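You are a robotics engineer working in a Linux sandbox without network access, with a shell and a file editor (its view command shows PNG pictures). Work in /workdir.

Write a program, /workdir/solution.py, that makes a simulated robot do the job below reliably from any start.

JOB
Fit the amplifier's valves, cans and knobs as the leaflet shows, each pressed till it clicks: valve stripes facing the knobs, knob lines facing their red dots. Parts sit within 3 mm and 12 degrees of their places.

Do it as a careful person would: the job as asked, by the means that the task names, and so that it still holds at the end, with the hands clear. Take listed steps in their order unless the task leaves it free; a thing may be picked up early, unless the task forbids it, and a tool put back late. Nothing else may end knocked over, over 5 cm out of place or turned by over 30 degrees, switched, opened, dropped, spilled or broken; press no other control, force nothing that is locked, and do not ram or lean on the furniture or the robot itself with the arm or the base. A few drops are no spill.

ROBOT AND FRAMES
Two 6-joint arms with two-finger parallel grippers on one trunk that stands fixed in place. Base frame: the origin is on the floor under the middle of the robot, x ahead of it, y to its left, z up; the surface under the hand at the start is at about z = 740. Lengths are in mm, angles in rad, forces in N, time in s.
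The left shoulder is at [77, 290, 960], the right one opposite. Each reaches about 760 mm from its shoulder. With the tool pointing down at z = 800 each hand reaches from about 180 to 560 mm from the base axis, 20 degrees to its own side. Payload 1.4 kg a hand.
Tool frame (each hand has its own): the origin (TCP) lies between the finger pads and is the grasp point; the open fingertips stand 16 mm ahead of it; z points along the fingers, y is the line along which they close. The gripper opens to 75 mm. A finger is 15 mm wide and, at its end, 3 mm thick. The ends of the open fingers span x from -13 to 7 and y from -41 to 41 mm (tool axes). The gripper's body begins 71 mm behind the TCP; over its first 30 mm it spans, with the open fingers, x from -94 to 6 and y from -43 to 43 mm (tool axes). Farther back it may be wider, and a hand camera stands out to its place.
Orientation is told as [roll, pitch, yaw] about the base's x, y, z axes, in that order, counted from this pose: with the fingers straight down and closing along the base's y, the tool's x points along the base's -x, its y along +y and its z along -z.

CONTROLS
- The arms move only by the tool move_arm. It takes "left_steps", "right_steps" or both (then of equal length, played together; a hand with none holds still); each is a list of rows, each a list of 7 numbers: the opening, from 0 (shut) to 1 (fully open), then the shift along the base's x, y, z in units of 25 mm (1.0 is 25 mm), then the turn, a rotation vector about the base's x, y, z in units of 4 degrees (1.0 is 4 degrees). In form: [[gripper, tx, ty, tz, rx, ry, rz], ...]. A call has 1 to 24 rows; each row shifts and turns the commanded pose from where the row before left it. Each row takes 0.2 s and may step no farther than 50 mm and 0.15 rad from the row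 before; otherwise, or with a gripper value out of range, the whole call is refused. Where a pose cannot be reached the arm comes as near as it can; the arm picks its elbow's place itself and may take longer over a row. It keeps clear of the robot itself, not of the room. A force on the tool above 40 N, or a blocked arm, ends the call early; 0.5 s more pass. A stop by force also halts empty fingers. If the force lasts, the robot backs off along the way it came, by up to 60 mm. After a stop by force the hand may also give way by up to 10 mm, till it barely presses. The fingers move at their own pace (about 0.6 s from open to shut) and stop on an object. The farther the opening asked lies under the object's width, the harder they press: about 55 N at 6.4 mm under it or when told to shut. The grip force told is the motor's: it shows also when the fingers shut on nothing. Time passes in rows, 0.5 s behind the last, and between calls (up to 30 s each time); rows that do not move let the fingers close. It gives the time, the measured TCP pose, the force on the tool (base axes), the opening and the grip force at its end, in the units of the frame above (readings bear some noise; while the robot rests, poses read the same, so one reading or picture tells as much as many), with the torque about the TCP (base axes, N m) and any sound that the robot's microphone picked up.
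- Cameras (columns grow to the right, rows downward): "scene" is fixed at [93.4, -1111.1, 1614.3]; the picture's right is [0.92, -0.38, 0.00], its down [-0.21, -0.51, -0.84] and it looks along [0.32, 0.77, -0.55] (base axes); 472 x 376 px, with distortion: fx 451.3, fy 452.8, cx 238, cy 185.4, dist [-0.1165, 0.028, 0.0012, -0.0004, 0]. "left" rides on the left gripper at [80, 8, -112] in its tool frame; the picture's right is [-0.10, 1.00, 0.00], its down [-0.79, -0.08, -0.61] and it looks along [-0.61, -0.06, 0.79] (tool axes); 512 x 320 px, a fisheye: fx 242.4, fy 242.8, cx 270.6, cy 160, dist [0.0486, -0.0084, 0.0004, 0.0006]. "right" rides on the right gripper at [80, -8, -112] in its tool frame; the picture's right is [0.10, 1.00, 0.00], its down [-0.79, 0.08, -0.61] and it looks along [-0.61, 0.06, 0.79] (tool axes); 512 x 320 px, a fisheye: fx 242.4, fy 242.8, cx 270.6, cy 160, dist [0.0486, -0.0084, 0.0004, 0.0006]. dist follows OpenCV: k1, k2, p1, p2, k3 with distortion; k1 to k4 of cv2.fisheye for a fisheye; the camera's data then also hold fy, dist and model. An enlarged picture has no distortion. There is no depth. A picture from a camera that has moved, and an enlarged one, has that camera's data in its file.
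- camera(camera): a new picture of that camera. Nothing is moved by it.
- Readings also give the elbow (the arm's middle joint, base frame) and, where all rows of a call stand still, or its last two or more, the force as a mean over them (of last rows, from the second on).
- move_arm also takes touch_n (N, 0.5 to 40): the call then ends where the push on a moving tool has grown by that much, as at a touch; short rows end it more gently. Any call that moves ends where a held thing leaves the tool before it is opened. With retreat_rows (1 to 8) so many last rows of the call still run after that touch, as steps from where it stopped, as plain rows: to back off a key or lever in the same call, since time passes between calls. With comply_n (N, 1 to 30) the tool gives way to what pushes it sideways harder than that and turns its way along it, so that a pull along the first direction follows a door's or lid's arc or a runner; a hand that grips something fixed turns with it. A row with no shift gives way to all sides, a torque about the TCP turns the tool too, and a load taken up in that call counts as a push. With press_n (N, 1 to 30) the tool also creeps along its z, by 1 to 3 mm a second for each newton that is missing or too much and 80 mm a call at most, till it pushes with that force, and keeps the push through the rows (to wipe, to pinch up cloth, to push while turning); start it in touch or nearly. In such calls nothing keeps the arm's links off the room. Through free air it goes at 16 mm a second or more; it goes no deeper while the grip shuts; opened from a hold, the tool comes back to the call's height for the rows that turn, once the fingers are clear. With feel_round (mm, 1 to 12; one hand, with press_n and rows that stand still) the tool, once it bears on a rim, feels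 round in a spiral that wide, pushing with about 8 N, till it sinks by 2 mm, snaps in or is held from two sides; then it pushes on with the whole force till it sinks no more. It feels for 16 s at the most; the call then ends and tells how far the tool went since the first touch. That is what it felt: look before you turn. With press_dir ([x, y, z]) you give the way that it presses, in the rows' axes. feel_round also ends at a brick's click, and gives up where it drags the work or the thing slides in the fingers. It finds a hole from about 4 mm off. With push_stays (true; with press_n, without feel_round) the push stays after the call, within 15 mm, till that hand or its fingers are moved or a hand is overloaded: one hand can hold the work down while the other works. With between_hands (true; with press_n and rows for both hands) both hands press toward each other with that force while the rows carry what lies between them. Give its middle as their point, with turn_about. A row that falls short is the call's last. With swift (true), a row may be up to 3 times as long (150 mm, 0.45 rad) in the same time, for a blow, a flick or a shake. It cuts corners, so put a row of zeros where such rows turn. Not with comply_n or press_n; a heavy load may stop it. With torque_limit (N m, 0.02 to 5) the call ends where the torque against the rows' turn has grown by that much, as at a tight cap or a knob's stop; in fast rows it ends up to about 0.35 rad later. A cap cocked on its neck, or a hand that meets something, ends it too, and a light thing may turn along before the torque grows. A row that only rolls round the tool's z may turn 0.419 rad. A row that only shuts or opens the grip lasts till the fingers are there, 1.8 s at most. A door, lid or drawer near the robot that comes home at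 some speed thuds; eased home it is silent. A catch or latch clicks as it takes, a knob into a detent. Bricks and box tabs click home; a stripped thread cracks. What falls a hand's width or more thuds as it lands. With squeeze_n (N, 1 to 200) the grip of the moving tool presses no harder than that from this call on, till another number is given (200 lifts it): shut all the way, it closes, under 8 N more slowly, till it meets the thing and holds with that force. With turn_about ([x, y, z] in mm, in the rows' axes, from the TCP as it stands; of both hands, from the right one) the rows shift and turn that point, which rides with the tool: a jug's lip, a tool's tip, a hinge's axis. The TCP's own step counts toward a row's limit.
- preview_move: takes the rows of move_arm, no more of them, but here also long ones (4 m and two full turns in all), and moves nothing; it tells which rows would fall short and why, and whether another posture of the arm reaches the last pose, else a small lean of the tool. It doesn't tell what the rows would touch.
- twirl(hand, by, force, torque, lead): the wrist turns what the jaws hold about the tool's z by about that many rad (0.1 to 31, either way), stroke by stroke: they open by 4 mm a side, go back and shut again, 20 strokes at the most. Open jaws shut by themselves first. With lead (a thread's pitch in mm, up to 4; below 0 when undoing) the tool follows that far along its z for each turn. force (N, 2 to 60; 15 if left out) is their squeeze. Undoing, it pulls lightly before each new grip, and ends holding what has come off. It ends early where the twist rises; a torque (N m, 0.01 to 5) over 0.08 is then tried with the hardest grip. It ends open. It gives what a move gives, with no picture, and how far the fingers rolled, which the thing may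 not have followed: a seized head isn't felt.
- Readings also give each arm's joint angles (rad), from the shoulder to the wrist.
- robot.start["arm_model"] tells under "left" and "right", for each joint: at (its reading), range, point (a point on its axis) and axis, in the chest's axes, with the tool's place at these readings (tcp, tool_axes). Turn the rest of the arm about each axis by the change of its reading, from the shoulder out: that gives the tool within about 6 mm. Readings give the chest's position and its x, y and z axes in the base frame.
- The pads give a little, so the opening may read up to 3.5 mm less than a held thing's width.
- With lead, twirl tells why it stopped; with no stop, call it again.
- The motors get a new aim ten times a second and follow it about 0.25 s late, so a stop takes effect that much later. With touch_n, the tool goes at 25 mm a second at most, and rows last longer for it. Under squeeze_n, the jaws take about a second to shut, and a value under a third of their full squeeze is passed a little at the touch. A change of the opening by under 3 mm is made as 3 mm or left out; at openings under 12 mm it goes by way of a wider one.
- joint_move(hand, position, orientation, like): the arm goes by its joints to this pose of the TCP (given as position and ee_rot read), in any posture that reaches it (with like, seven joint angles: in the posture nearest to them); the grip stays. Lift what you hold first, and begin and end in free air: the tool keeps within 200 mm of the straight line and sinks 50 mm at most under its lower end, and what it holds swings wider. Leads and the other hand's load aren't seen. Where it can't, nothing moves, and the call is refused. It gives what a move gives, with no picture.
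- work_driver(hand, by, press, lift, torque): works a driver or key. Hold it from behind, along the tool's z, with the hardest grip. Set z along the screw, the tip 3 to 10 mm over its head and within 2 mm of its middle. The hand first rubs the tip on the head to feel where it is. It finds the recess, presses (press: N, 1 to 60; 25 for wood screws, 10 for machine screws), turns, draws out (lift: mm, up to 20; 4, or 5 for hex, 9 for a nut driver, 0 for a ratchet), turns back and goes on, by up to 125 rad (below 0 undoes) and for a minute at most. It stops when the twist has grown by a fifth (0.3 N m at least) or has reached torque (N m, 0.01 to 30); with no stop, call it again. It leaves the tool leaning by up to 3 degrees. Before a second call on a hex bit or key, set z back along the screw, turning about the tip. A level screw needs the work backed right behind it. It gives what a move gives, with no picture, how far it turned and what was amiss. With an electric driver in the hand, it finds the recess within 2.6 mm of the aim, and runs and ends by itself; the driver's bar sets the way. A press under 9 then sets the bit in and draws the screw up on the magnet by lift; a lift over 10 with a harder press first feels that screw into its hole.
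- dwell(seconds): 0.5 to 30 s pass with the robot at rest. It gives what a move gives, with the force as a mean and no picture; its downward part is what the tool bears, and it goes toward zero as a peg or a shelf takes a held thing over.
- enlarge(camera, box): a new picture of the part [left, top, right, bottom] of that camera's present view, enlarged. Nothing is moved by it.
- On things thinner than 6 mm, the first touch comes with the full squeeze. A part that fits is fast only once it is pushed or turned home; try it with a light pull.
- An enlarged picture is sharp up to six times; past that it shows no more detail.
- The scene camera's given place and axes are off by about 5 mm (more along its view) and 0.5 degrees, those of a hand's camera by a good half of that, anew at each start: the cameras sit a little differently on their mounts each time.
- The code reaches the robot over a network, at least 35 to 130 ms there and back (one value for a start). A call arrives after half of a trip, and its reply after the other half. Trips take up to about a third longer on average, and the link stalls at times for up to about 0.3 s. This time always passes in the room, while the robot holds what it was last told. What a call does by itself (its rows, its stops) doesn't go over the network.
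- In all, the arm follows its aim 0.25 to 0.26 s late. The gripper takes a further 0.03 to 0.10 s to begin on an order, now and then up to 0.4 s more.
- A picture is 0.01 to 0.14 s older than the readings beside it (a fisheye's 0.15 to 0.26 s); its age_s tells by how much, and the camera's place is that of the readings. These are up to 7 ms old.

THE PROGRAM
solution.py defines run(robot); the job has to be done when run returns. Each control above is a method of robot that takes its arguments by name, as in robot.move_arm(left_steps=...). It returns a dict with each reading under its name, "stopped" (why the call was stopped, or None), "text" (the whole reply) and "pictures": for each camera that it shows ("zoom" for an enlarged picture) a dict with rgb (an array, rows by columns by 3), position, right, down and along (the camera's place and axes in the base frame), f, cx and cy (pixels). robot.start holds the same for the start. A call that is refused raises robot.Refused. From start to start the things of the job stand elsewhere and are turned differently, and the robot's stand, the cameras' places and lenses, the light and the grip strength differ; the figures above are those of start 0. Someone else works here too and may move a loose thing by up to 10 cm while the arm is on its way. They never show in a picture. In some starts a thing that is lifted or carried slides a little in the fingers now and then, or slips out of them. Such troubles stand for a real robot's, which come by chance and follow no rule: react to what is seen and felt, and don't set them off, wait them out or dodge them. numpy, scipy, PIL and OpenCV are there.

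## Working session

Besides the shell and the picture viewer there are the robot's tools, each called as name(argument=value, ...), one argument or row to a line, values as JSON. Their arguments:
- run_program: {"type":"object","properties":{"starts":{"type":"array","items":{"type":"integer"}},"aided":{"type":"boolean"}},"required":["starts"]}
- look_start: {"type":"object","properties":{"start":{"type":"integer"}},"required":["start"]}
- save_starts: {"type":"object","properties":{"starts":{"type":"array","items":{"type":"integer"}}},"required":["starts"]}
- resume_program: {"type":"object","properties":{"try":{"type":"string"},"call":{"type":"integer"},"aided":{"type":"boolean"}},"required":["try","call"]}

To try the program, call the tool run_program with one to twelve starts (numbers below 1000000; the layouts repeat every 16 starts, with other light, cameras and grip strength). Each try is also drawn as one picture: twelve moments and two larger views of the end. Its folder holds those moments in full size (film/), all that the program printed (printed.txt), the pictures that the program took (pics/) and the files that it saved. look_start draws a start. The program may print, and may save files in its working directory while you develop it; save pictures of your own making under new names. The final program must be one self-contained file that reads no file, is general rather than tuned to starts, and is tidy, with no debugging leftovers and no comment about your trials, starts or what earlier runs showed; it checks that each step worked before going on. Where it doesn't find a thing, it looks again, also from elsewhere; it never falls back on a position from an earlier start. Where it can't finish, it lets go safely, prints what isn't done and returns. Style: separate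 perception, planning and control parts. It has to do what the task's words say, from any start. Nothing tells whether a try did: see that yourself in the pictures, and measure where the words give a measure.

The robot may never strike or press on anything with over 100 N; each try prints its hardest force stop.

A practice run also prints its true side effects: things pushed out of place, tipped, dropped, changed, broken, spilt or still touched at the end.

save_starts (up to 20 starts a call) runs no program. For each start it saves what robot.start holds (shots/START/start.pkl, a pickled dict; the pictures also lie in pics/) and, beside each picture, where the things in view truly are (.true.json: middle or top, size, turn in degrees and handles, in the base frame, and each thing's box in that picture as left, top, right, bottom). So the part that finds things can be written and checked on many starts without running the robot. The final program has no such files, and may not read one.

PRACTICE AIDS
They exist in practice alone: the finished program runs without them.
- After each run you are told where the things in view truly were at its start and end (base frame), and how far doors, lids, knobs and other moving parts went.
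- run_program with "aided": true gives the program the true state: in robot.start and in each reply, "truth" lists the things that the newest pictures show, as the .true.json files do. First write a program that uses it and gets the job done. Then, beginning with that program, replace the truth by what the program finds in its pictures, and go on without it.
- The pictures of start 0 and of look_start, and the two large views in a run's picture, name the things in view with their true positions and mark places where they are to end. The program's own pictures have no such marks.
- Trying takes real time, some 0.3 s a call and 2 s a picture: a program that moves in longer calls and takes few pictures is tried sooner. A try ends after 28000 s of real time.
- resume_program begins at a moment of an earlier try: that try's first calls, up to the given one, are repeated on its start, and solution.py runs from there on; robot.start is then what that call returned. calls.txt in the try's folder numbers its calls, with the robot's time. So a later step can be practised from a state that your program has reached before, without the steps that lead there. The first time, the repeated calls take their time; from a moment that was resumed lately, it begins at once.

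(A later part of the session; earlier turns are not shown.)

```bash
cd /workdir; cat src/e_planning.py src/f_control.py
```

```text
# ======================================================================================
# Planning: room around the arms, paths, viewpoints and grasps
# ======================================================================================

FINGER = np.array([
    (6, 14, 2), (2, 14, 2), (-2, 14, 2), (5.7, 9, 2.3), (-6, 9, 2.3), (5.3, 3, 2.7), (-2, 3, 2.7), (-10, 2, 2.7),
    (5, -4, 3.2), (-5, -5, 3.3), (-15, -5, 3.3), (4, -12, 4.3), (-8, -13, 4.5), (-21, -13, 4.5),
    (2, -22, 6.3), (-13, -23, 6.5), (-28, -23, 6.5), (0, -33, 9.5), (-19, -34, 9.5), (-37, -34, 9),
    (-3, -49, 13.5), (-26, -49, 13.5), (-48, -49, 12), (-68, -54, 10), (-86, -57, 9)], float)
PALM = np.array([(x, y, -77, 18) for x in (-2, -30, -56, -82) for y in (-30, 0, 30)]
                + [(-44, 0, z, 36) for z in (-105, -135, -165)] + [(-82, 0, -98, 20)]
                + [(x, 0, -122, 14) for x in (0, 22, 44, 64)], float)
FIXED_SOLIDS = [box(np.eye(4), (-500, -1500, 0), (1500, 1500, TABLE_Z - 1.5)),
                box(np.eye(4), (-200, -400, 0), (125, 400, 930))]


def hand_balls(hand, opening):
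    """Balls (x, y, z, radius) that cover a hand, in its tool frame."""
    x, z, r = FINGER.T
    fingers = [np.stack([x, side * (opening / 2 + r), z, r], 1) for side in (-1, 1)]
    sliders = [(x, side * (opening / 2 + 18), -69, 13) for x in (0, -28, -56, -84) for side in (-1, 1)]
    return np.vstack(fingers + [sliders, PALM, (87, 8 * SIDE[hand], -121, 26)])


def part_balls(kind, T):
    """Balls that roughly cover a part."""
    rows = [(*apply(T, (0, 0, z)), 1.15 * r) for r, low, high in kind.drums
            for z in np.linspace(low + min(r, high - low) / 2, high - min(r, high - low) / 2, int((high - low) / r) + 1)]
    return np.array(rows)


def arm_balls(calibration, hand, q, carried):
    """Centres and radii of balls that cover an arm at q, with those `carried` in its tool frame."""
    tool, points, axes = arm_chain(hand, q + calibration.joint_error(hand, q))
    _, shoulder, elbow, wrist, neck, _ = np.moveaxis(points, -2, 0)
    crook = elbow + 55 * unit(np.cross(wrist - elbow, axes[..., 1, :]))
    motor = SIDE[hand] * axes[..., 4, :]
    links = [shoulder + (elbow - shoulder) * k for k in (0.4, 0.6, 0.8, 1)]
    links += [crook + (wrist - crook) * k for k in (0, 0.2, 0.4, 0.6, 0.8, 1)]
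    links += [0.85 * neck + 0.15 * wrist + motor * k for k in (0, 32, 60)]
    centres = np.concatenate([apply(tool, carried[:, :3]), np.stack(links, -2)], -2)
    return (apply(calibration.base(hand, calibration.terms[hand]), centres),
            np.concatenate([carried[:, 3], [55] * 5, [45] * 8]))


def ball_gap(a, a_radii, b, b_radii):
    """The least gap between two sets of balls."""
    square = np.sum(a**2, -1)[..., :, None] + np.sum(b**2, -1)[..., None, :] - 2 * a @ np.swapaxes(b, -1, -2)
    return np.min(np.sqrt(np.maximum(square, 0)) - a_radii[:, None] - b_radii, (-2, -1))


class Room:
    """What one arm must keep clear of: solids, and the other arm as balls."""
    FAR = 40.0

    def __init__(self, calibration, hand, solids, other_arm=None):
        self.calibration, self.hand, self.solids, self.other_arm = calibration, hand, FIXED_SOLIDS + solids, other_arm

    def gaps(self, centres, radii):
        """The gap between each ball and the solids, up to FAR."""
        gaps = np.full(centres.shape[:-1], self.FAR)
        radii = np.broadcast_to(radii, gaps.shape)
        for solid in self.solids:
            reach = np.abs(solid.pose[:3, :3]) @ solid.half + self.FAR / 2
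            near = np.abs(centres[..., 2] - solid.pose[2, 3]) < reach[2] + radii
            for k in (0, 1):
                near &= np.abs(centres[..., k] - solid.pose[k, 3]) < reach[k] + radii
            gaps[near] = np.minimum(gaps[near], solid.distance(centres[near]) - radii[near])
        return gaps

    def clearance(self, q, carried):
        """The arm's least gap to anything, for each row of joint angles."""
        out = []
        for rows in np.array_split(q, len(q) // 200 + 1):
            centres, radii = arm_balls(self.calibration, self.hand, rows, carried)
            gap = self.gaps(centres, radii).min(-1, initial=self.FAR)
            if self.other_arm is not None:
                gap = np.minimum(gap, ball_gap(centres, radii, *self.other_arm))
            out.append(gap)
        return np.concatenate(out)

    def rate(self, tools, carried, wanted=None):
        """Joint margin and clearance at tool poses; the clearance is -FAR where they are out of reach."""
        q, margin = self.calibration.joints(self.hand, tools)
        within = margin > 0.03 if wanted is None else wanted & (margin > 0.03)
        gap = np.full(len(q), -self.FAR)
        gap[within] = self.clearance(q[within], carried)
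        return margin, gap


def joint_travel(a, b):
    """About how far (mm) the hand moves between two postures."""
    return np.linalg.norm((b - a) * [480, 480, 400, 240, 190, 130], axis=-1)


def plan_path(room, start, goal, carried, rng):
    """Postures from start to goal with clear straight runs between them, or None."""
    ends = room.clearance(np.array([start, goal]), carried)

    def clear(a, b):
        q = np.linspace(a, b, int(joint_travel(a, b) / 10) + 2)
        needed = np.minimum(ends[0] + 0.12 * joint_travel(start, q), ends[1] + 0.12 * joint_travel(goal, q))
        return np.all(room.clearance(q, carried) >= np.minimum(needed - 1, 16))

    if clear(start, goal):
        return [start, goal]
    trees = [[[start]], [[goal]]]
    for attempt in range(500):
        grown, other = trees[attempt % 2], trees[1 - attempt % 2]
        aim = start + rng.uniform() * (goal - start) + rng.normal(size=6) * [0.25, 0.3, 0.3, 0.4, 0.4, 0.5]
        aim = np.clip(aim - [0, 0.3, 0, 0, 0, 0], JOINT_LOW + [0, 0.5, 0.5, 0.1, 0.3, 0.1], JOINT_HIGH - [0, 0, 0.4, 0.1, 0.3, 0.1])
        branch = min(grown, key=lambda path: joint_travel(path[-1], aim))
        aim = branch[-1] + (aim - branch[-1]) * min(1, rng.uniform(40, 250) / joint_travel(branch[-1], aim))
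        if not clear(branch[-1], aim):
            continue
        grown.append(branch + [aim])
        meets = min(other, key=lambda path: joint_travel(path[-1], aim))
        if clear(aim, meets[-1]):
            path = branch + [aim] + meets[::-1]
            path = path[::-1] if attempt % 2 else path
            short, i = [start], 0
            while i < len(path) - 1:
                i = next(j for j in range(len(path) - 1, i, -1) if j == i + 1 or clear(path[i], path[j]))
                short.append(path[i])
            return short
    return None


def viewpoints(room, target, distances, carried, rng, steepest=90, flattest=25, count=6000):
    """Clear postures whose camera sees the target past the fingers, and the camera's place in each."""
    azimuth = rng.uniform(-np.pi, np.pi, count)
    height = rng.uniform(np.sin(flattest * DEG), np.sin(steepest * DEG), count)
    outward = np.stack([np.cos(azimuth) * np.sqrt(1 - height**2), np.sin(azimuth) * np.sqrt(1 - height**2), height], 1)
    sight = along_axis(-outward, target + outward * rng.uniform(*distances, (count, 1)))
    aside = turn(2, rng.uniform(-np.pi, np.pi, count)) @ turn(1, rng.uniform(-0.3, 0.3, count)) \
        @ turn(0, rng.uniform(-0.4, -0.2, count))
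    cameras = sight @ pose(aside)
    tools = cameras @ inverse(room.calibration.mount(room.hand))
    q, margin = room.calibration.joints(room.hand, tools)
    good = np.flatnonzero((margin > 0.08) & (np.abs(q[:, 4] - np.pi / 2) < 1.1))[:500]
    good = good[room.clearance(q[good], carried) > 16]
    return q[good], cameras[good, :3, 3]


PAD = np.array([1.0, 0.0, 6.0])
ROLLS = 24
PITCHES = np.arange(-180, 180, 15) * DEG
HANDOVER_COST = 2.5
MEETING_ZONE = np.array([[270, -220, 820], [520, 220, 1060]])


def grasp_poses(roll, pitch, height, depth):
    """Tool poses in a part's frame, with the fingertips `depth` past a point of its axis."""
    roll, pitch, height, depth = np.broadcast_arrays(roll, pitch, height, depth)
    pad = PAD * [1, 1, 0] + (16 - depth[..., None]) * UP
    return pose(turn(2, roll) @ turn(1, pitch) @ TOOL_DOWN, height[..., None] * UP) @ pose(p=-pad)


def grip_depth(kind):
    return 10 if kind.top > 20 else 7


@functools.cache
def grasps_of(kind):
    """The usual grasps, by roll (first index) and by height and pitch (second index)."""
    pitch, height = np.meshgrid(PITCHES, kind.grips)
    return grasp_poses(np.arange(ROLLS)[:, None] * 2 * np.pi / ROLLS, pitch.ravel(), height.ravel(), grip_depth(kind))


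def centred(grasp):
    """The grasp after the pads have brought the part's axis midway between them."""
    part = inverse(grasp)
    axis, point = part[:3, 2], part[:3, 3]
    point = point + axis * ((PAD - point) @ axis)
    R = rotation(np.cross(axis, unit(axis * [1, 0, 1])))
    return inverse(pose(R, point * [1, 0, 1] - R @ point) @ part)


def gap_cost(gap):
    return np.where(gap > -1.5, 8 / np.maximum(gap, 2)**1.5 + 2 * np.maximum(2 - gap, 0), np.inf)


def margin_cost(margin):
    return np.where(margin > 0.03, 0.04 / np.maximum(margin, 0.03), np.inf)


def open_width(kind):
    return kind.width + 14


def backed_off(tools, by):
    return tools @ pose(p=-by * UP)


def stay_cost(room, kind, part, tools, opening, lift):
    """The cost of each tool pose for taking a part from its pose, or for leaving it there:
    the open hand moves along its fingers, and the shut hand straight up."""
    opened, shut = hand_balls(room.hand, opening), hand_balls(room.hand, kind.width)
    margin, gap = room.rate(tools, opened)
    for poses, carried in ((backed_off(tools, 20), opened), (backed_off(tools, 45), opened),
                           (shifted(tools, lift / 2 * UP), shut), (shifted(tools, lift * UP), shut)):
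        more = room.rate(poses, carried, np.isfinite(gap_cost(gap)))
        margin, gap = np.minimum(margin, more[0]), np.minimum(gap, more[1])
    cost = gap_cost(gap) + margin_cost(margin)
    some = np.isfinite(cost)
    cost[some] += 0.5 * gap_cost(own_gap(kind, inverse(part) @ tools[some], opened))
    return cost


def own_gap(kind, grasps, opened):
    """The open hand's least gap to the part itself, on its way in."""
    centres = apply(np.array([backed_off(grasps, by) for by in (0, 15, 30)]), opened[:, :3])
    gaps = [solid.distance(centres) - opened[:, 3] for solid in part_solids(kind, np.eye(4))]
    return np.min(gaps, (0, 1, 3), initial=99)


def wrist_load(calibration, hand, tools):
    """The most that a wrist joint bends (rad) for each newton that the pads push down with."""
    q = calibration.joints(hand, tools)[0]
    tool, points, axes = arm_chain(hand, q)
    torque = np.sum(np.cross(apply(tool, PAD)[..., None, :] - points, UP) * axes, -1) / 1000
    return np.abs(torque / JOINT_STIFFNESS).max(-1)


def fit_costs(room, kind, home, grasps):
    """The cost of fitting a part with each grasp."""
    tools = (home @ grasps).reshape(-1, 4, 4)
    cost = stay_cost(room, kind, home, tools, open_width(kind) - 4, kind.hover + 8)
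    cost += 40 * wrist_load(room.calibration, room.hand, tools) + 1.5 * (1 + tools[:, 2, 2])
    return cost.reshape(grasps.shape[:-2])


def hands_gap(kind, hand, mine, others):
    """The gap between both open hands, for grasps of the one and of the other on the same part."""
    a, b = (np.float32(hand_balls(h, open_width(kind))) for h in (hand, OTHER[hand]))
    relative = np.float32(inverse(mine) @ others)
    return np.concatenate([ball_gap(a[:, :3], a[:, 3], apply(some, b[:, :3]), b[:, 3])
                           for some in np.array_split(relative, len(relative) // 200 + 1)])


def meeting_cost(gap):
    return np.where(gap > 3, HANDOVER_COST + 1.5 * gap_cost(gap - 2), np.inf)


@functools.cache
def grasp_costs(kind):
    """What counts against each usual height and pitch by itself."""
    return 0.5 * gap_cost(own_gap(kind, grasps_of(kind)[0], hand_balls("left", open_width(kind))))


@functools.cache
def handover_costs(kind):
    """The cost of a handover by the right hand's roll from the left's, the left's grasp and the right's."""
    grasps = grasps_of(kind)
    parts = along_axis(all_axes(80), MEETING_ZONE.mean(0)) @ pose(p=-kind.middle)
    left, right = (np.float32(backward(hand, parts[:, None, None] @ grasps)[1] > 0.15) for hand in HANDS)
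    ways = np.array([np.tensordot(left, np.roll(right, -roll, 1), ((0, 1), (0, 1))) for roll in range(ROLLS)])
    own = grasp_costs(kind)
    apart = np.einsum("ai,rbi->rab", grasps[0, :, :3, 2], grasps[:, :, :3, 2]) < 0.5
    roll, a, b = np.nonzero((ways >= 3) & apart & (own[:, None] + own < 2))
    costs = np.full(ways.shape, np.inf)
    costs[roll, a, b] = meeting_cost(hands_gap(kind, "left", grasps[0, a], grasps[roll, b])) + 6 / ways[roll, a, b]
    return costs


def grasp_values(rooms, kind, home):
    """For each hand, the cost from each usual grasp until the part is home, by way of any handovers."""
    values = {hand: fit_costs(rooms[hand], kind, home, grasps_of(kind)) for hand in HANDS}
    if kind.facing is None:
        values = {hand: np.tile(value.min(0), (ROLLS, 1)) for hand, value in values.items()}
    costs, own = handover_costs(kind), grasp_costs(kind)
    for _ in range(3):
        for roll in range(ROLLS):
            values["left"] = np.minimum(values["left"], np.min(
                costs[roll] + np.roll(values["right"] + own, -roll, 0)[:, None], 2))
            values["right"] = np.minimum(values["right"], np.min(
                costs[roll].T + np.roll(values["left"] + own, roll, 0)[:, None], 2))
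    return values


def unknown_roll(values):
    """Values for a part whose mark has not been seen."""
    return np.tile(np.minimum(values, 20).mean(0), (ROLLS, 1))


@dataclass
class Pick:
    cost: float
    hand: str = None
    tool: np.ndarray = None
    opening: float = 0.0
    grasp: np.ndarray = None    # the grasp once the fingers have lined the part up


def plan_pick(room, part, values, shunned):
    """The best way for a hand to pick a part up, away from `shunned` tool poses.
    A lying part may be met askew, as it swivels between the closing fingers."""
    kind, lying = part.kind, abs(part.pose[2, 2]) < 0.9
    up = np.arctan2(part.pose[2, 1], part.pose[2, 0]) if lying else 0.0
    options = np.meshgrid(up + np.arange(0, 360, 7.5) * DEG, np.arange(len(PITCHES)), np.arange(len(kind.grips)),
                          (0, 3, 6) if lying else (0,), np.array((0, -15, 15, -30, 30) if lying else (0,)) * DEG)
    roll, pitch, grip, shallow, askew = (option.ravel() for option in options)
    height = np.array(kind.grips)[grip]
    grasps = grasp_poses(roll, PITCHES[pitch], height, np.maximum(grip_depth(kind) - shallow, 3))
    pivot = apply(part.pose, height[:, None] * UP)
    tools = pose(turn(2, askew), pivot) @ shifted(part.pose @ grasps, -pivot)
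    value = values if part.marked or kind.facing is None else unknown_roll(values)
    cost = np.minimum(value[np.rint(roll * ROLLS / (2 * np.pi)).astype(int) % ROLLS, grip * len(PITCHES) + pitch], 20)
    cost += 0.02 * shallow**2 + 9 * askew**2 + 1.5 * np.abs(tools[:, 2, 1])
    for tool in shunned:
        cost += 3 * np.exp(-np.sum((tools - tool)[:, :3, :3]**2, (1, 2)))
    order = np.flatnonzero((tools[:, 2, 2] < -0.15) & (room.calibration.joints(room.hand, tools)[1] > 0.03))
    order, best = order[np.argsort(cost[order])], Pick(np.inf)
    for some in np.array_split(order, len(order) // 300 + 1):
        if len(some) == 0 or cost[some[0]] + 0.4 > best.cost:
            break
        for opening in kind.width + np.array((8, 14, 24) if lying else (8, 14)):
            total = cost[some] + stay_cost(room, kind, part.pose, tools[some], opening, 30)
            if total.min() < best.cost:
                k = some[np.argmin(total)]
                best = Pick(total.min(), room.hand, tools[k], opening, grasps[k])
    return best


@dataclass
class Meeting:
    cost: float
    giver: np.ndarray = None    # the giver's posture
    grasp: np.ndarray = None    # the taker's grasp


def plan_meeting(rooms, kind, giver, grasp, values, rng):
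    """Where the giver should hold a part, and how the other hand should take it."""
    taker, calibration = OTHER[giver], rooms[giver].calibration
    grasps = grasps_of(kind).reshape(-1, 4, 4)
    cost = (values + grasp_costs(kind)).ravel()
    some = np.flatnonzero(np.isfinite(cost) & (grasps[:, :3, 2] @ grasp[:3, 2] < 0.6))
    cost = cost[some] + meeting_cost(hands_gap(kind, giver, grasp, grasps[some]))
    keep = np.argsort(cost)[:250]
    grasps, cost = grasps[some[keep]], cost[keep]

    parts = pose(Rotation.random(4000, rng).as_matrix(), rng.uniform(*MEETING_ZONE, (4000, 3))) @ pose(p=-kind.middle)
    carried = np.vstack([hand_balls(giver, open_width(kind)), part_balls(kind, inverse(grasp))])
    margin, gap = rooms[giver].rate(parts @ grasp, carried)
    margin = np.minimum(margin, calibration.joints(giver, backed_off(parts @ grasp, 60))[1])
    keep = np.flatnonzero((margin > 0.1) & (gap > 15))[:400]
    parts = parts[keep]
    tools = parts[:, None] @ grasps
    cost = cost + (margin_cost(margin[keep]) + (apply(parts, kind.middle)[:, 2] - TABLE_Z) / 300)[:, None] \
        + margin_cost(np.minimum(*(calibration.joints(taker, backed_off(tools, by))[1] for by in (0, 60))) - 0.05)
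    for k, j in zip(*np.unravel_index(np.argsort(cost, None)[:300], cost.shape)):
        if not np.isfinite(cost[k, j]):
            break
        ways = {hand: calibration.joints(hand, np.array([tool, backed_off(tool, 60)]))[0]
                for hand, tool in ((giver, parts[k] @ grasp), (taker, tools[k, j]))}
        hands = {hand: hand_balls(hand, open_width(kind)) for hand in HANDS}
        (a, a_radii), (b, b_radii) = (arm_balls(calibration, hand, ways[hand], hands[hand]) for hand in HANDS)
        links = len(hands[giver])
        apart = min(ball_gap(a[0, links:], a_radii[links:], b[0], b_radii), ball_gap(a[0], a_radii, b[0, links:], b_radii[links:]))
        if apart > 15 and all(rooms[hand].clearance(ways[hand], hands[hand]).min() > 12 for hand in HANDS):
            return Meeting(cost[k, j], ways[giver][0], grasps[j])
    return Meeting(np.inf)
# ======================================================================================
# Control
# ======================================================================================

class Trouble(Exception):
    """A step did not work out."""


class Arms:
    """Drives the arms by their joints' readings, and takes calibrated pictures."""
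    STICTION = np.array([0.1, 0.33, 0.12, 0.2, 0.2, 0.15]) * DEG
    FISHEYE = (np.array([[242.4, 0, 270.6], [0, 242.8, 160], [0, 0, 1]]), np.array([0.0486, -0.0084, 0.0004, 0.0006]))

    def __init__(self, robot, calibration):
        self.robot, self.calibration = robot, calibration
        self.reply = robot.start
        self.command = {hand: self.read_pose(hand) for hand in HANDS}
        self.opening = {hand: FULL_OPENING for hand in HANDS}
        self.sounds = []

    def read_pose(self, hand):
        R = Rotation.from_euler("xyz", self.reply[f"{hand}_ee_rot"]).as_matrix()
        return pose(R @ TOOL_DOWN, self.reply[f"{hand}_position"])

    def joints(self, hand):
        return backward(hand, self.read_pose(hand))[0]

    def aim(self, hand):
        return backward(hand, self.command[hand])[0]

    def tool(self, hand):
        q = self.joints(hand)
        return self.calibration.tool(hand, q, self.aim(hand) - q)

    def width(self, hand):
        return self.reply[f"{hand}_gripper_width"]

    def force(self, hand):
        return np.array(self.reply.get(f"{hand}_mean force", self.reply[f"{hand}_ft_force"]), float)

    def play(self, hand, postures, rest=0, **options):
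        """Commands one posture per row, then `rest` still rows. Raises Trouble at a stop."""
        poses = list(forward(hand, np.reshape(postures, (-1, 6))))
        poses += [poses[-1] if poses else self.command[hand]] * rest
        for first in range(0, len(poses), 24):
            rows = []
            for T in poses[first:first + 24]:
                before, self.command[hand] = self.command[hand], T
                rows.append([float(self.opening[hand] / FULL_OPENING), *((T[:3, 3] - before[:3, 3]) / 25).tolist(),
                             *(rotation_vector(T[:3, :3] @ before[:3, :3].T) / (4 * DEG)).tolist()])
            self.reply = self.robot.move_arm(**{f"{hand}_steps": rows}, **options)
            self.sounds += [line for line in self.reply["text"].splitlines() if "sound" in line]
            if self.reply["stopped"] or "out of reach" in self.reply["text"]:
                why = self.reply["stopped"] or "a row fell short"
                self.relax(hand)
                raise Trouble(f"the {hand} arm: {why}")

    def relax(self, hand):
        """Makes the pose that the arm has come to its commanded pose."""
        self.reply = self.robot.dwell(seconds=0.5)
        self.command[hand] = self.read_pose(hand)
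        try:
            self.reply = self.robot.joint_move(
                hand=hand, position=self.reply[f"{hand}_position"], orientation=self.reply[f"{hand}_ee_rot"],
                like=self.reply[f"{hand}_joint angles"])
        except self.robot.Refused:
            pass

    def follow(self, hand, path, step=40.0, rest=0):
        """Moves through postures at up to `step` mm a row, gently at both ends."""
        path = np.vstack([self.aim(hand), *path])
        fine = np.vstack([np.linspace(a, b, 12, endpoint=False) for a, b in zip(path, path[1:])] + [path[-1]])
        far, angle = distance(forward(hand, fine[:-1]), forward(hand, fine[1:]))
        along = np.concatenate([[0], np.cumsum(np.maximum(far / step, angle / min(0.13, step / 150)) + 1e-9)])
        count = int(np.ceil(along[-1])) + 2
        speed = np.minimum(np.minimum(np.arange(count) + 1, np.arange(count, 0, -1)) / 3, 1)
        marks = np.cumsum(speed) / speed.sum() * along[-1]
        self.play(hand, np.stack([np.interp(marks, along, column) for column in fine.T], 1), rest)

    def slide(self, hand, T, step=15.0, rest=0):
        """Moves the tool in a straight line, leading each joint by its friction."""
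        q, margin = self.calibration.joints(hand, straight(self.tool(hand), T, 8))
        if margin.min() < 0:
            raise Trouble(f"the {hand} arm cannot reach along its way")
        heading = np.diff(np.vstack([self.joints(hand), q]), axis=0)
        self.follow(hand, q + self.STICTION * np.clip(heading / self.STICTION, -1, 1), step, rest)

    def settle(self, hand, T, tolerance, point=PAD, weights=(1, 1, 1), tries=10):
        """Corrects the command until a point of the tool is within tolerance of its place at T."""
        goal = self.calibration.joints(hand, T)[0]
        for _ in range(tries):
            tool = self.tool(hand)
            miss = apply(T, point) - apply(tool, point)
            if np.linalg.norm(miss * weights) < tolerance and distance(tool, T)[1] < 1.0 * DEG:
                return True
            error = goal - self.calibration.joints(hand, tool)[0]
            lag = self.aim(hand) - self.joints(hand)
            slack = np.maximum(self.STICTION - lag * np.sign(error), 0) * np.clip(error / (0.1 * DEG), -1, 1)
            self.play(hand, self.aim(hand) + np.clip(0.8 * error + 0.6 * slack, -0.015, 0.015), 1)
        return False

    def push_offset(self, hand, q, force):
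        """How far the command must lead the soft joints for the pads to bear on with a force."""
        lever = forward(hand, q)[:3, :3] @ PAD / 1000
        return jacobian(hand, q).T @ np.concatenate([force, np.cross(lever, force)]) / JOINT_STIFFNESS

    def set_opening(self, hand, opening, **options):
        self.opening[hand] = min(opening, FULL_OPENING)
        self.play(hand, [], 2, **options)

    def look(self, hand, target, radius):
        """An enlarged picture of the ball about the target."""
        x, y, z = apply(inverse(self.tool(hand) @ self.calibration.mount(hand)), target)
        z = max(z, 30)
        ends = np.array([[(x - radius, y), (x + radius, y), (x, y)]]) / z
        left, right, middle = cv2.fisheye.distortPoints(ends, *self.FISHEYE)[0]
        row = np.clip(middle[1], 5, 315)
        window = [np.clip(left[0], 0, 480), row - 4, np.clip(right[0], 32, 512), row + 4]
        picture = self.robot.enlarge(camera=hand, box=[int(round(v)) for v in window])["pictures"]["zoom"]
        axes = Rotation.from_matrix(np.array([picture["right"], picture["down"], picture["along"]]).T).as_matrix()
        q = backward(hand, pose(axes, picture["position"]) @ inverse(camera_mount(hand)))[0]
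        view = View(picture, None)
        view.hand, view.q, view.lag, view.width = hand, q, self.aim(hand) - q, self.width(hand)
        self.calibration.place(view)
        return view
```

```bash
cd /workdir; cat dev/lib.py dev/data.py dev/net.py dev/pack.py dev/t26.py dev/t24.py; tail -2 dev/net2.log
```

```text
"""loads src/*.py into one namespace"""
import glob as _g, pickle, sys, time, os, json
for _f in sorted(_g.glob(''+os.environ.get('SRC','/workdir/src')+'/*.py')):
    exec(compile(open(_f).read(),_f,'exec'),globals())
np.set_printoptions(precision=2,suppress=True,linewidth=170)
sys.path.insert(0,'/workdir/dev')
from sheet import sheet
def campose(p):
    R=np.array([p['right'],p['down'],p['along']]).T; u,_,v=np.linalg.svd(R); return pose(u@v,p['position'])
def rtcp(r,h): return pose(Rotation.from_euler('xyz',r[h+'_ee_rot']).as_matrix()@TOOL_DOWN,r[h+'_position'])
def old_q(e):
    h=e['hand']; q=backward(h,campose(e['pic'])@inverse(camera_mount(h)))[0]; return q,backward(h,e['cmd'])[0]-q
def old_cal(L,verbose=False):
    cal=Calibration()
    for e in L:
        if e['tag']!='amp': continue
        h=e['hand']; q,lag=old_q(e); v=View(e['pic'],cal.tool(h,q,lag)@cal.mount(h)); t=time.time(); fix=None; how='t'
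        if len(cal.sightings[h])>=3: fix=track_plate(v,inverse(cal.amplifier)@v.camera,cal.spread(h))
        if fix is None: fix=search_plate(v,cal.spread(h)); how='s'
        if fix is None: print('no fix'); continue
        if not cal.places: cal.new_place(v.camera@inverse(fix.camera))
        d=distance(cal.amplifier@fix.camera,v.camera); cal.add(h,q,lag,fix); t1=time.time(); cal.solve()
        if verbose: print(f"{h[0]}{how} {len(fix.dots)} {d[0]:.1f}mm {d[1]/DEG:.2f}d {t1-t:.1f}+{time.time()-t1:.1f}s",end=' | ')
    return cal
def old_view(cal,e):
    h=e['hand']; q,lag=old_q(e); return View(e['pic'],cal.tool(h,q,lag)@cal.mount(h))
from fitlib import *
from legacy import OldCal
ZC={'rect':35,'powe':36,'driv':23,'scre':34.5,'volu':9,'tone':9}
def load_run(path):
    D=pickle.load(open(path,'rb')); cal=OldCal() if len(D['cal'][0]['left'])==30 else Calibration(); cal.terms,cal.places=D['cal']; V=[]
    for d in D['views']:
        v=View(dict(rgb=np.ascontiguousarray(cv2.imdecode(d['jpg'],1)[...,::-1]),f=d['f'],cx=d['centre'][0],cy=d['centre'][1]),None)
        v.hand,v.q,v.lag,v.width,v.tag,v.truth=d['hand'],d['q'],d['lag'],d['width'],d['tag'],d['truth']; cal.place(v)
        a=own_balls(cal,v); o=OTHER[v.hand]; b=arm_balls(cal,o,d['other'][0],hand_balls(o,d['other'][1]))
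        v.balls=(np.vstack([a[0][:70],b[0]]),np.r_[a[1][:70],b[1]]); V.append(v)
    return D,cal,V
RUNS={pickle.load(open(p,'rb'))['S']:p for p in sorted(_g.glob('/workdir/runs/01[67]*/data.pkl'))} if False else None
COUNT={'power valve':2,'driver valve':2,'screening can':2,'tone knob':2}
def key(t): return (t['name'],tuple(t['centre']),t['yaw'],t['tilt'])
def states(D,V):
    """per view: list of instance keys"""
    slots=[]; hist=[]
    for v in V:
        seen=[key(t) for t in v.truth or []]
        for k in seen:
            if k in slots: continue
            same=[i for i,s in enumerate(slots) if s[0]==k[0]]
            free=[i for i in same if slots[i] not in seen]
            d=lambda i: np.linalg.norm(np.subtract(slots[i][1],k[1]))
            if len(same)<COUNT.get(k[0],1) and not any(d(i)<8 for i in free):
                slots.append(k)
                for h in hist: h.append(k)
            else: slots[min(free,key=d)]=k
        hist.append(list(slots))
    return hist
def init_poses(k,W):
    name,c,yaw,tilt=k; kind=KN[name]; c=apply(W,np.array(c,float)); yaw=yaw*DEG+np.arctan2(W[1,0],W[0,0]); zc=ZC[name[:4]]
    if tilt<3: Rs=[turn(2,yaw+(kind.facing or 0))]
    elif tilt>177: Rs=[turn(2,yaw)@turn(1,np.pi)]
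    else: Rs=[turn(2,yaw+a*DEG)@turn(1,tilt*DEG) for a in (90,-90,0,180,45,135,-45,-135,68,112,-68,-112,22,158,-22,-158)]
    return [pose(R,c-R[:,2]*zc) for R in Rs]
def load_fit(p):
    D,cal,V=load_run(p); F=pickle.load(open(p.replace('data.pkl','fit2.pkl'),'rb')); cal.terms,cal.places=F['cal']
    for v in V:
        c0=v.camera; cal.place(v); v.balls=(apply(v.camera@inverse(c0),v.balls[0]),v.balls[1])
    return D,cal,V,F
import os; os.environ['OMP_NUM_THREADS']=os.environ['OPENBLAS_NUM_THREADS']='1'
import numpy as np, cv2, pickle, glob, sys, time
from scipy.linalg.blas import sgemm
cv2.setNumThreads(1); F=np.float32
# (kernel, in, out)
SH=[(3,12,24),(3,24,24),(1,96,32),(3,32,32),(1,128,32),(3,32,32),(1,128,32),(3,32,32),(3,32,32),(3,32,32),(3,32,24),(3,24,24),(1,24,13)]
def init(rng):
    P=[]
    for i,(k,c,o) in enumerate(SH): P+=[(rng.normal(size=(k*k*c,o))*np.sqrt(1/(k*k*c))*(.2 if i==12 else 1)).astype(F),np.zeros(o,F),np.ones(o,F)]
    P[-2][:]=[2,0,0]+[-2]*7+[-3,-3,-5]; return P
def fold(x): *B,H,W,C=x.shape; return x.reshape(-1,H//2,2,W//2,2,C).transpose(0,1,3,2,4,5).reshape(*B,H//2,W//2,4*C)
def unfold(x): B,H,W,C=x.shape; return x.reshape(B,H,W,2,2,C//4).transpose(0,1,3,2,4,5).reshape(B,2*H,2*W,C//4)
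def up(x): return np.array([cv2.resize(a,None,fx=2,fy=2,interpolation=cv2.INTER_LINEAR) for a in x])
def upT(g): return np.array([cv2.sepFilter2D(a,-1,F([.25,.75,.75,.25]),F([.25,.75,.75,.25]),anchor=(1,1),borderType=cv2.BORDER_REPLICATE)[::2,::2] for a in g])
def padflat(x):
    H,W,C=x.shape; p=np.zeros((H+3,W+2,C),F); p[1:H+1,1:W+1]=x; return p.reshape(-1,C)
def conv3(p,H,W,w):
    n=H*(W+2); o=None
    for t in range(9):
        s=(t//3)*(W+2)+t%3; o=sgemm(1.,w[t].T,p[s:s+n].T) if o is None else sgemm(1.,w[t].T,p[s:s+n].T,1.,o,overwrite_c=1)
    return o.T.reshape(H,W+2,-1)[:,:W]
def csum(x): x=x.reshape(-1,x.shape[-1]*x.shape[-2]); return np.ones(len(x),F)@x
def cmean(x): return csum(x).reshape(x.shape[-2:]).sum(0)/F(x.size//x.shape[-1])
def cdot(a,b): s=a.shape; return np.einsum('ij,ij->j',a.reshape(-1,s[-1]*s[-2]),b.reshape(-1,s[-1]*s[-2])).reshape(s[-2:]).sum(0)/F(a.size//s[-1])
def row(v,x): return np.ascontiguousarray(np.broadcast_to(v.astype(F),x.shape[-2:]))
def fwd(P,x,tape):
    def L(i,x):
        k,c,o=SH[i]; B,H,W,_=x.shape; w,beta,gam=P[3*i:3*i+3]
        if k==3: p=[padflat(a) for a in x]; z=np.array([conv3(a,H,W,w.reshape(9,c,o)) for a in p])
        else: p=x.reshape(-1,c); z=(p@w).reshape(B,H,W,o)
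        if i==12: tape[i]=(p,); return z+beta
        m=cmean(z); z-=row(m,z); v=cdot(z,z); s=1/np.sqrt(v+F(1e-4)); y=z*row(s*gam,z); y+=row(beta,z); np.maximum(y,0,out=y); tape[i]=(p,z,y,s,m,v); return y
    a=L(0,fold(x)); a=a+L(1,a); b=L(2,fold(a)); b=b+L(3,b); c=L(4,fold(b)); c=c+L(5,c); d=L(6,fold(c)); d=d+L(7,d); d=d+L(8,d)
    c=c+up(d); c=c+L(9,c); b=L(10,b+up(c)); a=a+up(b); a=a+L(11,a); return L(12,a)
def bwd(P,tape,g):
    G=[p*0 for p in P]
    def B(i,g,need=True):
        k,c,o=SH[i]; p=tape[i][0]; Bn,H,W,_=g.shape; w,beta,gam=P[3*i:3*i+3]; n=F(Bn*H*W)
        if i==12: G[3*i+1]=cmean(g)*n
        else:
            _,z,y,s,_,_=tape[i]; g=g*(y>0); m=cmean(g); d=cdot(g,z)*s; G[3*i+1]=m*n; G[3*i+2]=d*n; g-=row(m,g); z*=row(d*s,g); g-=z; g*=row(s*gam,g)
        if k==1: g2=g.reshape(-1,o); G[3*i]=p.T@g2; return (g2@w.T).reshape(Bn,H,W,c)
        Gw=G[3*i].reshape(9,c,o); wT=np.ascontiguousarray(w.reshape(9,c,o)[::-1].transpose(0,2,1)); out=[]; n=H*(W+2)
        for a,pp in zip(g,p):
            q=padflat(a); g2=q[W+3:W+3+n]
            for t in range(9): s=(t//3)*(W+2)+t%3; Gw[t]+=pp[s:s+n].T@g2
            if need: out.append(conv3(q,H,W,wT))
        return np.array(out)
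    a=B(12,g); a=a+B(11,a); b=B(10,upT(a)); c=upT(b); c=c+B(9,c); d=upT(c); d=d+B(8,d); d=d+B(7,d)
    c=c+unfold(B(6,d)); c=c+B(5,c); b=b+unfold(B(4,c)); b=b+B(3,b); a=a+unfold(B(2,b)); a=a+B(1,a); B(0,a,False); return G
def folded(P,S):
    Q=[]
    for i in range(13):
        w,b,g=P[3*i:3*i+3]
        if i<12: m,v=S[i][0],S[i][1]-S[i][0]**2; k=g/np.sqrt(v+1e-4); w,b=w*k,b-m*k
        Q+=[w.astype(F),b.astype(F)]
    return Q
MIX=F([[.4,3,1.5],[.4,-3,1.5],[.4,0,-3]])
def prep(rgb): return (np.log(rgb+F(12))-F(4.5))@MIX
def probs(y):
    e=np.exp(y[...,:10]-y[...,:10].max(-1,keepdims=True)); return np.concatenate([e/e.sum(-1,keepdims=True),1/(1+np.exp(-np.clip(y[...,10:],-30,30)))],-1)
N=160; EYE=np.zeros((256,10),F); EYE[:10]=np.eye(10)
def crops(d,rng,n,at=None):
    rgb=cv2.imdecode(d['jpg'],1); lab=cv2.imdecode(d['lab'],1); out=[]
    for _ in range(n):
        if d['parts'] and rng.random()<.62:
            w=np.array([min(p[2],2.5)*(1.5 if p[3]>7 else 1) for p in d['parts']]); x,y,s,_=d['parts'][rng.choice(len(w),p=w/w.sum())]; c=np.array([x,y]); jit=40
        else: c=rng.uniform(40,472,2); s=d['scale']; jit=0
        if at is not None: c,s,jit=at[0],at[1],25
        k=min(np.exp(rng.uniform(np.log(.8),np.log(2.3)))/s,rng.uniform(.9,1.3)); k=max(k,.33); c=np.clip(c+rng.normal(size=2)*jit/k*.7,50/k,511-50/k)
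        a=rng.uniform(0,6.283); R=np.array([[np.cos(a),-np.sin(a)],[np.sin(a),np.cos(a)]])@np.diag([rng.choice([-1,1]),1])/k; M=np.c_[R,c-R@[N/2-.5]*1 if False else c-R@np.full(2,N/2-.5)]
        src=cv2.GaussianBlur(rgb,(0,0),.4/k) if k<.75 else rgb
        im=cv2.warpAffine(src,M,(N,N),flags=cv2.INTER_LINEAR|cv2.WARP_INVERSE_MAP,borderMode=cv2.BORDER_REPLICATE).astype(F); l=cv2.warpAffine(lab,M,(N,N),flags=cv2.INTER_NEAREST|cv2.WARP_INVERSE_MAP,borderValue=(255,8,0))
        if rng.random()<.3: im=cv2.GaussianBlur(im,(0,0),rng.uniform(.4,1.1))
        g=im.mean(-1,keepdims=True); im=np.maximum(g+(im-g)*F(np.exp(rng.normal()*.12)),0); im=110*(im/110)**F(np.exp(rng.normal()*.12))*np.exp(rng.normal()*.25+rng.normal(size=3)*[.05,.025,.06]).astype(F)
        if rng.random()<.3: im*=np.exp(cv2.resize(rng.normal(size=(4,4)).astype(F),(N,N),interpolation=cv2.INTER_CUBIC)*.2)[...,None]
        if rng.random()<.4: im+=cv2.GaussianBlur(rng.standard_normal((N,N,3),F),(0,0),rng.uniform(.3,1))*rng.uniform(0,7)
        out.append((np.clip(im,0,255).astype(np.uint8),l,d,(c,s)))
    return out
def loss(y,l):
    L,A=l[...,0],l[...,1]; half=lambda m:cv2.resize(m,(N//2,N//2),interpolation=cv2.INTER_AREA)
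    f=fold(L[...,None]); t=(EYE[f[...,0]]+EYE[f[...,1]]+EYE[f[...,2]]+EYE[f[...,3]])*F(.25); ok=half((L!=255).astype(F))>.99
    part=t[...,3:].sum(-1); w=ok*(F(.8)+F(1.2)*(cv2.dilate(part,np.ones((7,7),np.uint8))>0)+F(2)*(cv2.dilate(t[...,8:].sum(-1),np.ones((5,5),np.uint8))>0)).astype(F)
    ta=half(np.stack([A&1,A>>1&1,A>>2&1],-1).astype(F)); wa=np.stack([w,w,w*(half((A>>3&1).astype(F))==0)*F(3)],-1); p=probs(y)
    g=np.concatenate([(p[...,:10]-t)*w[...,None],(p[...,10:]-ta)*wa],-1)/F(N*N/4)
    return g,np.array([-(w*(t*np.log(p[...,:10]+1e-7)).sum(-1)).mean(),*(wa*(p[...,10:]-ta)**2).mean((0,1))])
def ortho(G):
    X=G/(np.linalg.norm(G)+1e-9)
    for _ in range(5): A=X.T@X; X=3.4445*X+X@(-4.775*A+2.0315*A@A)
    return X
def worker(pipe,seed):
    rng=np.random.default_rng(seed); buf=[]; hard=[]; run=1.
    while True:
        while len(buf)<200:
            if len(hard)>50 and rng.random()<.5: d,at=hard.pop(rng.integers(len(hard))); buf+=crops(d,rng,1,at)
            else: buf+=crops(D[rng.integers(len(D))],rng,3)
        C=[buf.pop(rng.integers(len(buf))) for _ in range(8)]; P=pipe.recv(); tape={}; y=fwd(P,np.array([prep(c[0]) for c in C]),tape); g,ls=zip(*[loss(a,c[1]) for a,c in zip(y,C)])
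        for c,l in zip(C,ls):
            run*=1.002 if l[0]>run else .9995
            if l[0]>run and len(hard)<400: hard.append(c[2:])
        S=[np.array([tape[i][4],tape[i][5]+tape[i][4]**2]) for i in range(12)]; pipe.send((bwd(P,tape,np.array(g,F)),np.mean(ls,0),S))
if __name__=='__main__':
    import multiprocessing as mp
    out,steps,lr=sys.argv[1],int(sys.argv[2]),float(sys.argv[3]); rng=np.random.default_rng(int(time.time())); P=pickle.load(open(sys.argv[4]+'.raw','rb')) if len(sys.argv)>4 else init(rng)
    D=[d for f in sorted(glob.glob('/workdir/train/*.pkl')) for d in pickle.load(open(f,'rb'))]; print(len(D),sum(p.size for p in P),flush=True); pipes=[]
    for k in range(2): a,b=mp.Pipe(); mp.Process(target=worker,args=(b,rng.integers(1e9)),daemon=True).start(); pipes.append(a)
    M=[p*0 for p in P]; V=[p*0 for p in P]; acc=0; t0=time.time(); S=None
    for it in range(1,steps+1):
        for a in pipes: a.send(P)
        R=[a.recv() for a in pipes]; G=[a+b for a,b in zip(R[0][0],R[1][0])]; acc=acc+(R[0][1]+R[1][1])/2; s=[(a+b)/2 for a,b in zip(R[0][2],R[1][2])]; S=s if S is None else [.985*a+.015*b for a,b in zip(S,s)]
        r=lr*max(min(it/100,1,(1-(it+150)/steps)/.75),0); nrm=np.sqrt(sum((g*g).sum() for g in G)); run=nrm if it==1 else .98*run+.02*min(nrm,2*run); k=min(1,1.3*run/nrm)
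        for i,(p,g,m,v) in enumerate(zip(P,G,M,V)):
            g=g*F(k); m*=.92; m+=.08*g
            if p.ndim==2 and i<36: p*=1-r*.03; p-=r*ortho(.92*m+.08*g)
            else: v*=.99; v+=.01*g*g; p-=r*.3*m/(np.sqrt(v/(1-.99**it))+1e-8)
        if it%500==0: print(it,round(time.time()-t0),(acc/500).round(4),flush=True); acc=0; pickle.dump(P,open(out+'.raw','wb')); pickle.dump(folded(P,S),open(out,'wb'))
import pickle,sys,lzma,base64,numpy as np
P=pickle.load(open(sys.argv[1],'rb')); lv=int(sys.argv[2]) if len(sys.argv)>2 else 6; raw=b''
for i,(w,b) in enumerate(zip(P[::2],P[1::2])):
    step=np.maximum(np.sqrt((w**2).mean(0))/(lv*(4 if i in (0,12) else 1)),np.abs(w).max(0)/120).astype('<f2')+np.float16(1e-6)
    raw+=step.astype('<f2').tobytes()+b.astype('<f2').tobytes()+np.round(w/step.astype(float)).astype(np.int8).tobytes()
s=base64.b85encode(lzma.compress(raw,filters=[dict(id=lzma.FILTER_LZMA2,lc=0,lp=0,pb=0,preset=9)])).decode()
open('/workdir/src/z_weights.py','w').write('# '+'='*86+'\n# The segmenter\'s weights\n# '+'='*86+'\n\nWEIGHTS = """\n'+'\n'.join(s[i:i+120] for i in range(0,len(s),120))+'\n"""\n'); print(len(s))
from render import *
import net
seg=Segmenter(); rng=np.random.default_rng(int(sys.argv[2])); ims=[]; fs=sorted(glob.glob(sys.argv[1])); P=pickle.load(open(sys.argv[3],'rb'))
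for n in range(15):
    D=pickle.load(open(fs[n%len(fs)],'rb')); d=D[rng.integers(len(D))]; rgb=cv2.imdecode(d['jpg'],1); t=time.time(); lab=seg(rgb,max([p[2] for p in d['parts']]+[1])); t=time.time()-t
    if n==0: print(t,np.abs(np.moveaxis(seg(rgb,1),0,-1)/255-net.probs(net.fwd(P,net.prep(rgb)))).mean((0,1))*100)
    p=np.dstack([cv2.resize(x,(512,512)) for x in lab]); ims.append(show(rgb,p[...,:10].argmax(-1).astype(np.uint8),((p[...,10:]>127)@[1,2,4]).astype(np.uint8)))
sheet(ims,cols=5,size=340)
import os; os.environ['OMP_NUM_THREADS']=os.environ['OPENBLAS_NUM_THREADS']='1'
from fitlib import *
L=pickle.load(open('dev/layouts.pkl','rb')); cal=Calibration(); cal.terms={h:cal.EXPECTED*0 for h in HANDS}; rng=np.random.default_rng(0)
for k in KINDS: t=time.time(); c=handover_costs(k); print(k.name,round(time.time()-t,1),np.isfinite(c).sum(),(c<3.5).sum(),end='; ')
print()
for S in eval(sys.argv[1]):
    l=L[S]; parts=[(KN[n],T) for n,T in l['parts']]; base=amplifier_solids(l['amp'])+[board_solid(b) for b in l['boards']]+[leaflet_solid(l['leaf'])]; done=[]; out=[]; t=time.time()
    for kind in KINDS:
        mine=[p for p in parts if p[0] is kind]; places=list(kind.places)
        mine.sort(key=lambda p:-p[1][1,3]); places.sort(key=lambda p:-seat(kind,p,l['amp'])[1,3])
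        for p,pl in zip(mine,places):
            parts=[x for x in parts if x is not p]; st=seat(kind,pl,l['amp']); sol=base+[s for k,T in parts+done for s in part_solids(k,T)]; rooms={h:Room(cal,h,sol) for h in HANDS}
            val=grasp_values(rooms,kind,st); part=Part(kind,p[1],p[1][2,2]>.9); pk=min((plan_pick(rooms[h],part,val[h],[]) for h in HANDS),key=lambda x:x.cost); done.append((kind,st))
            s=f"{kind.name[:2]}{np.degrees(np.arccos(np.clip(p[1][2,2],-1,1))):.0f}:"
            if pk.hand is None: out.append(s+'NOPICK'); continue
            c=stay_cost(rooms[pk.hand],kind,p[1],pk.tool[None],pk.opening,30)[0]; sw=distance(p[1]@pk.grasp,pk.tool)[1]/DEG; s+=f"{pk.hand[0]}{c:.1f}"+(f"s{sw:.0f}" if sw>1 else '')+(f"e{np.degrees(np.arcsin(abs(pk.tool[2,1]))):.0f}" if abs(pk.tool[2,1])>.2 else ''); h,G=pk.hand,pk.grasp
            for n in range(4):
                f=fit_costs(rooms[h],kind,st,(pose(turn(2,np.arange(24)*15*DEG)) if kind is CAN else np.eye(4)[None])@G).min()
                m=plan_meeting(rooms,kind,h,G,val[OTHER[h]],rng) if f>3.5 else Meeting(np.inf)
                if f<=m.cost: s+=f">F{f:.1f}"; break
                s+=f">H{m.cost:.1f}z{cal.tool(h,m.giver)[2,3]-740:.0f}"; h,G=OTHER[h],m.grasp
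            if '>H' in s or f>3 or c>2: out.append(s)
    print(S,f'{time.time()-t:.0f}s',*out,flush=True)
4000 703 [0.3587 0.0175 0.0093 0.0038]
4500 787 [0.3268 0.0144 0.0087 0.0034]
```

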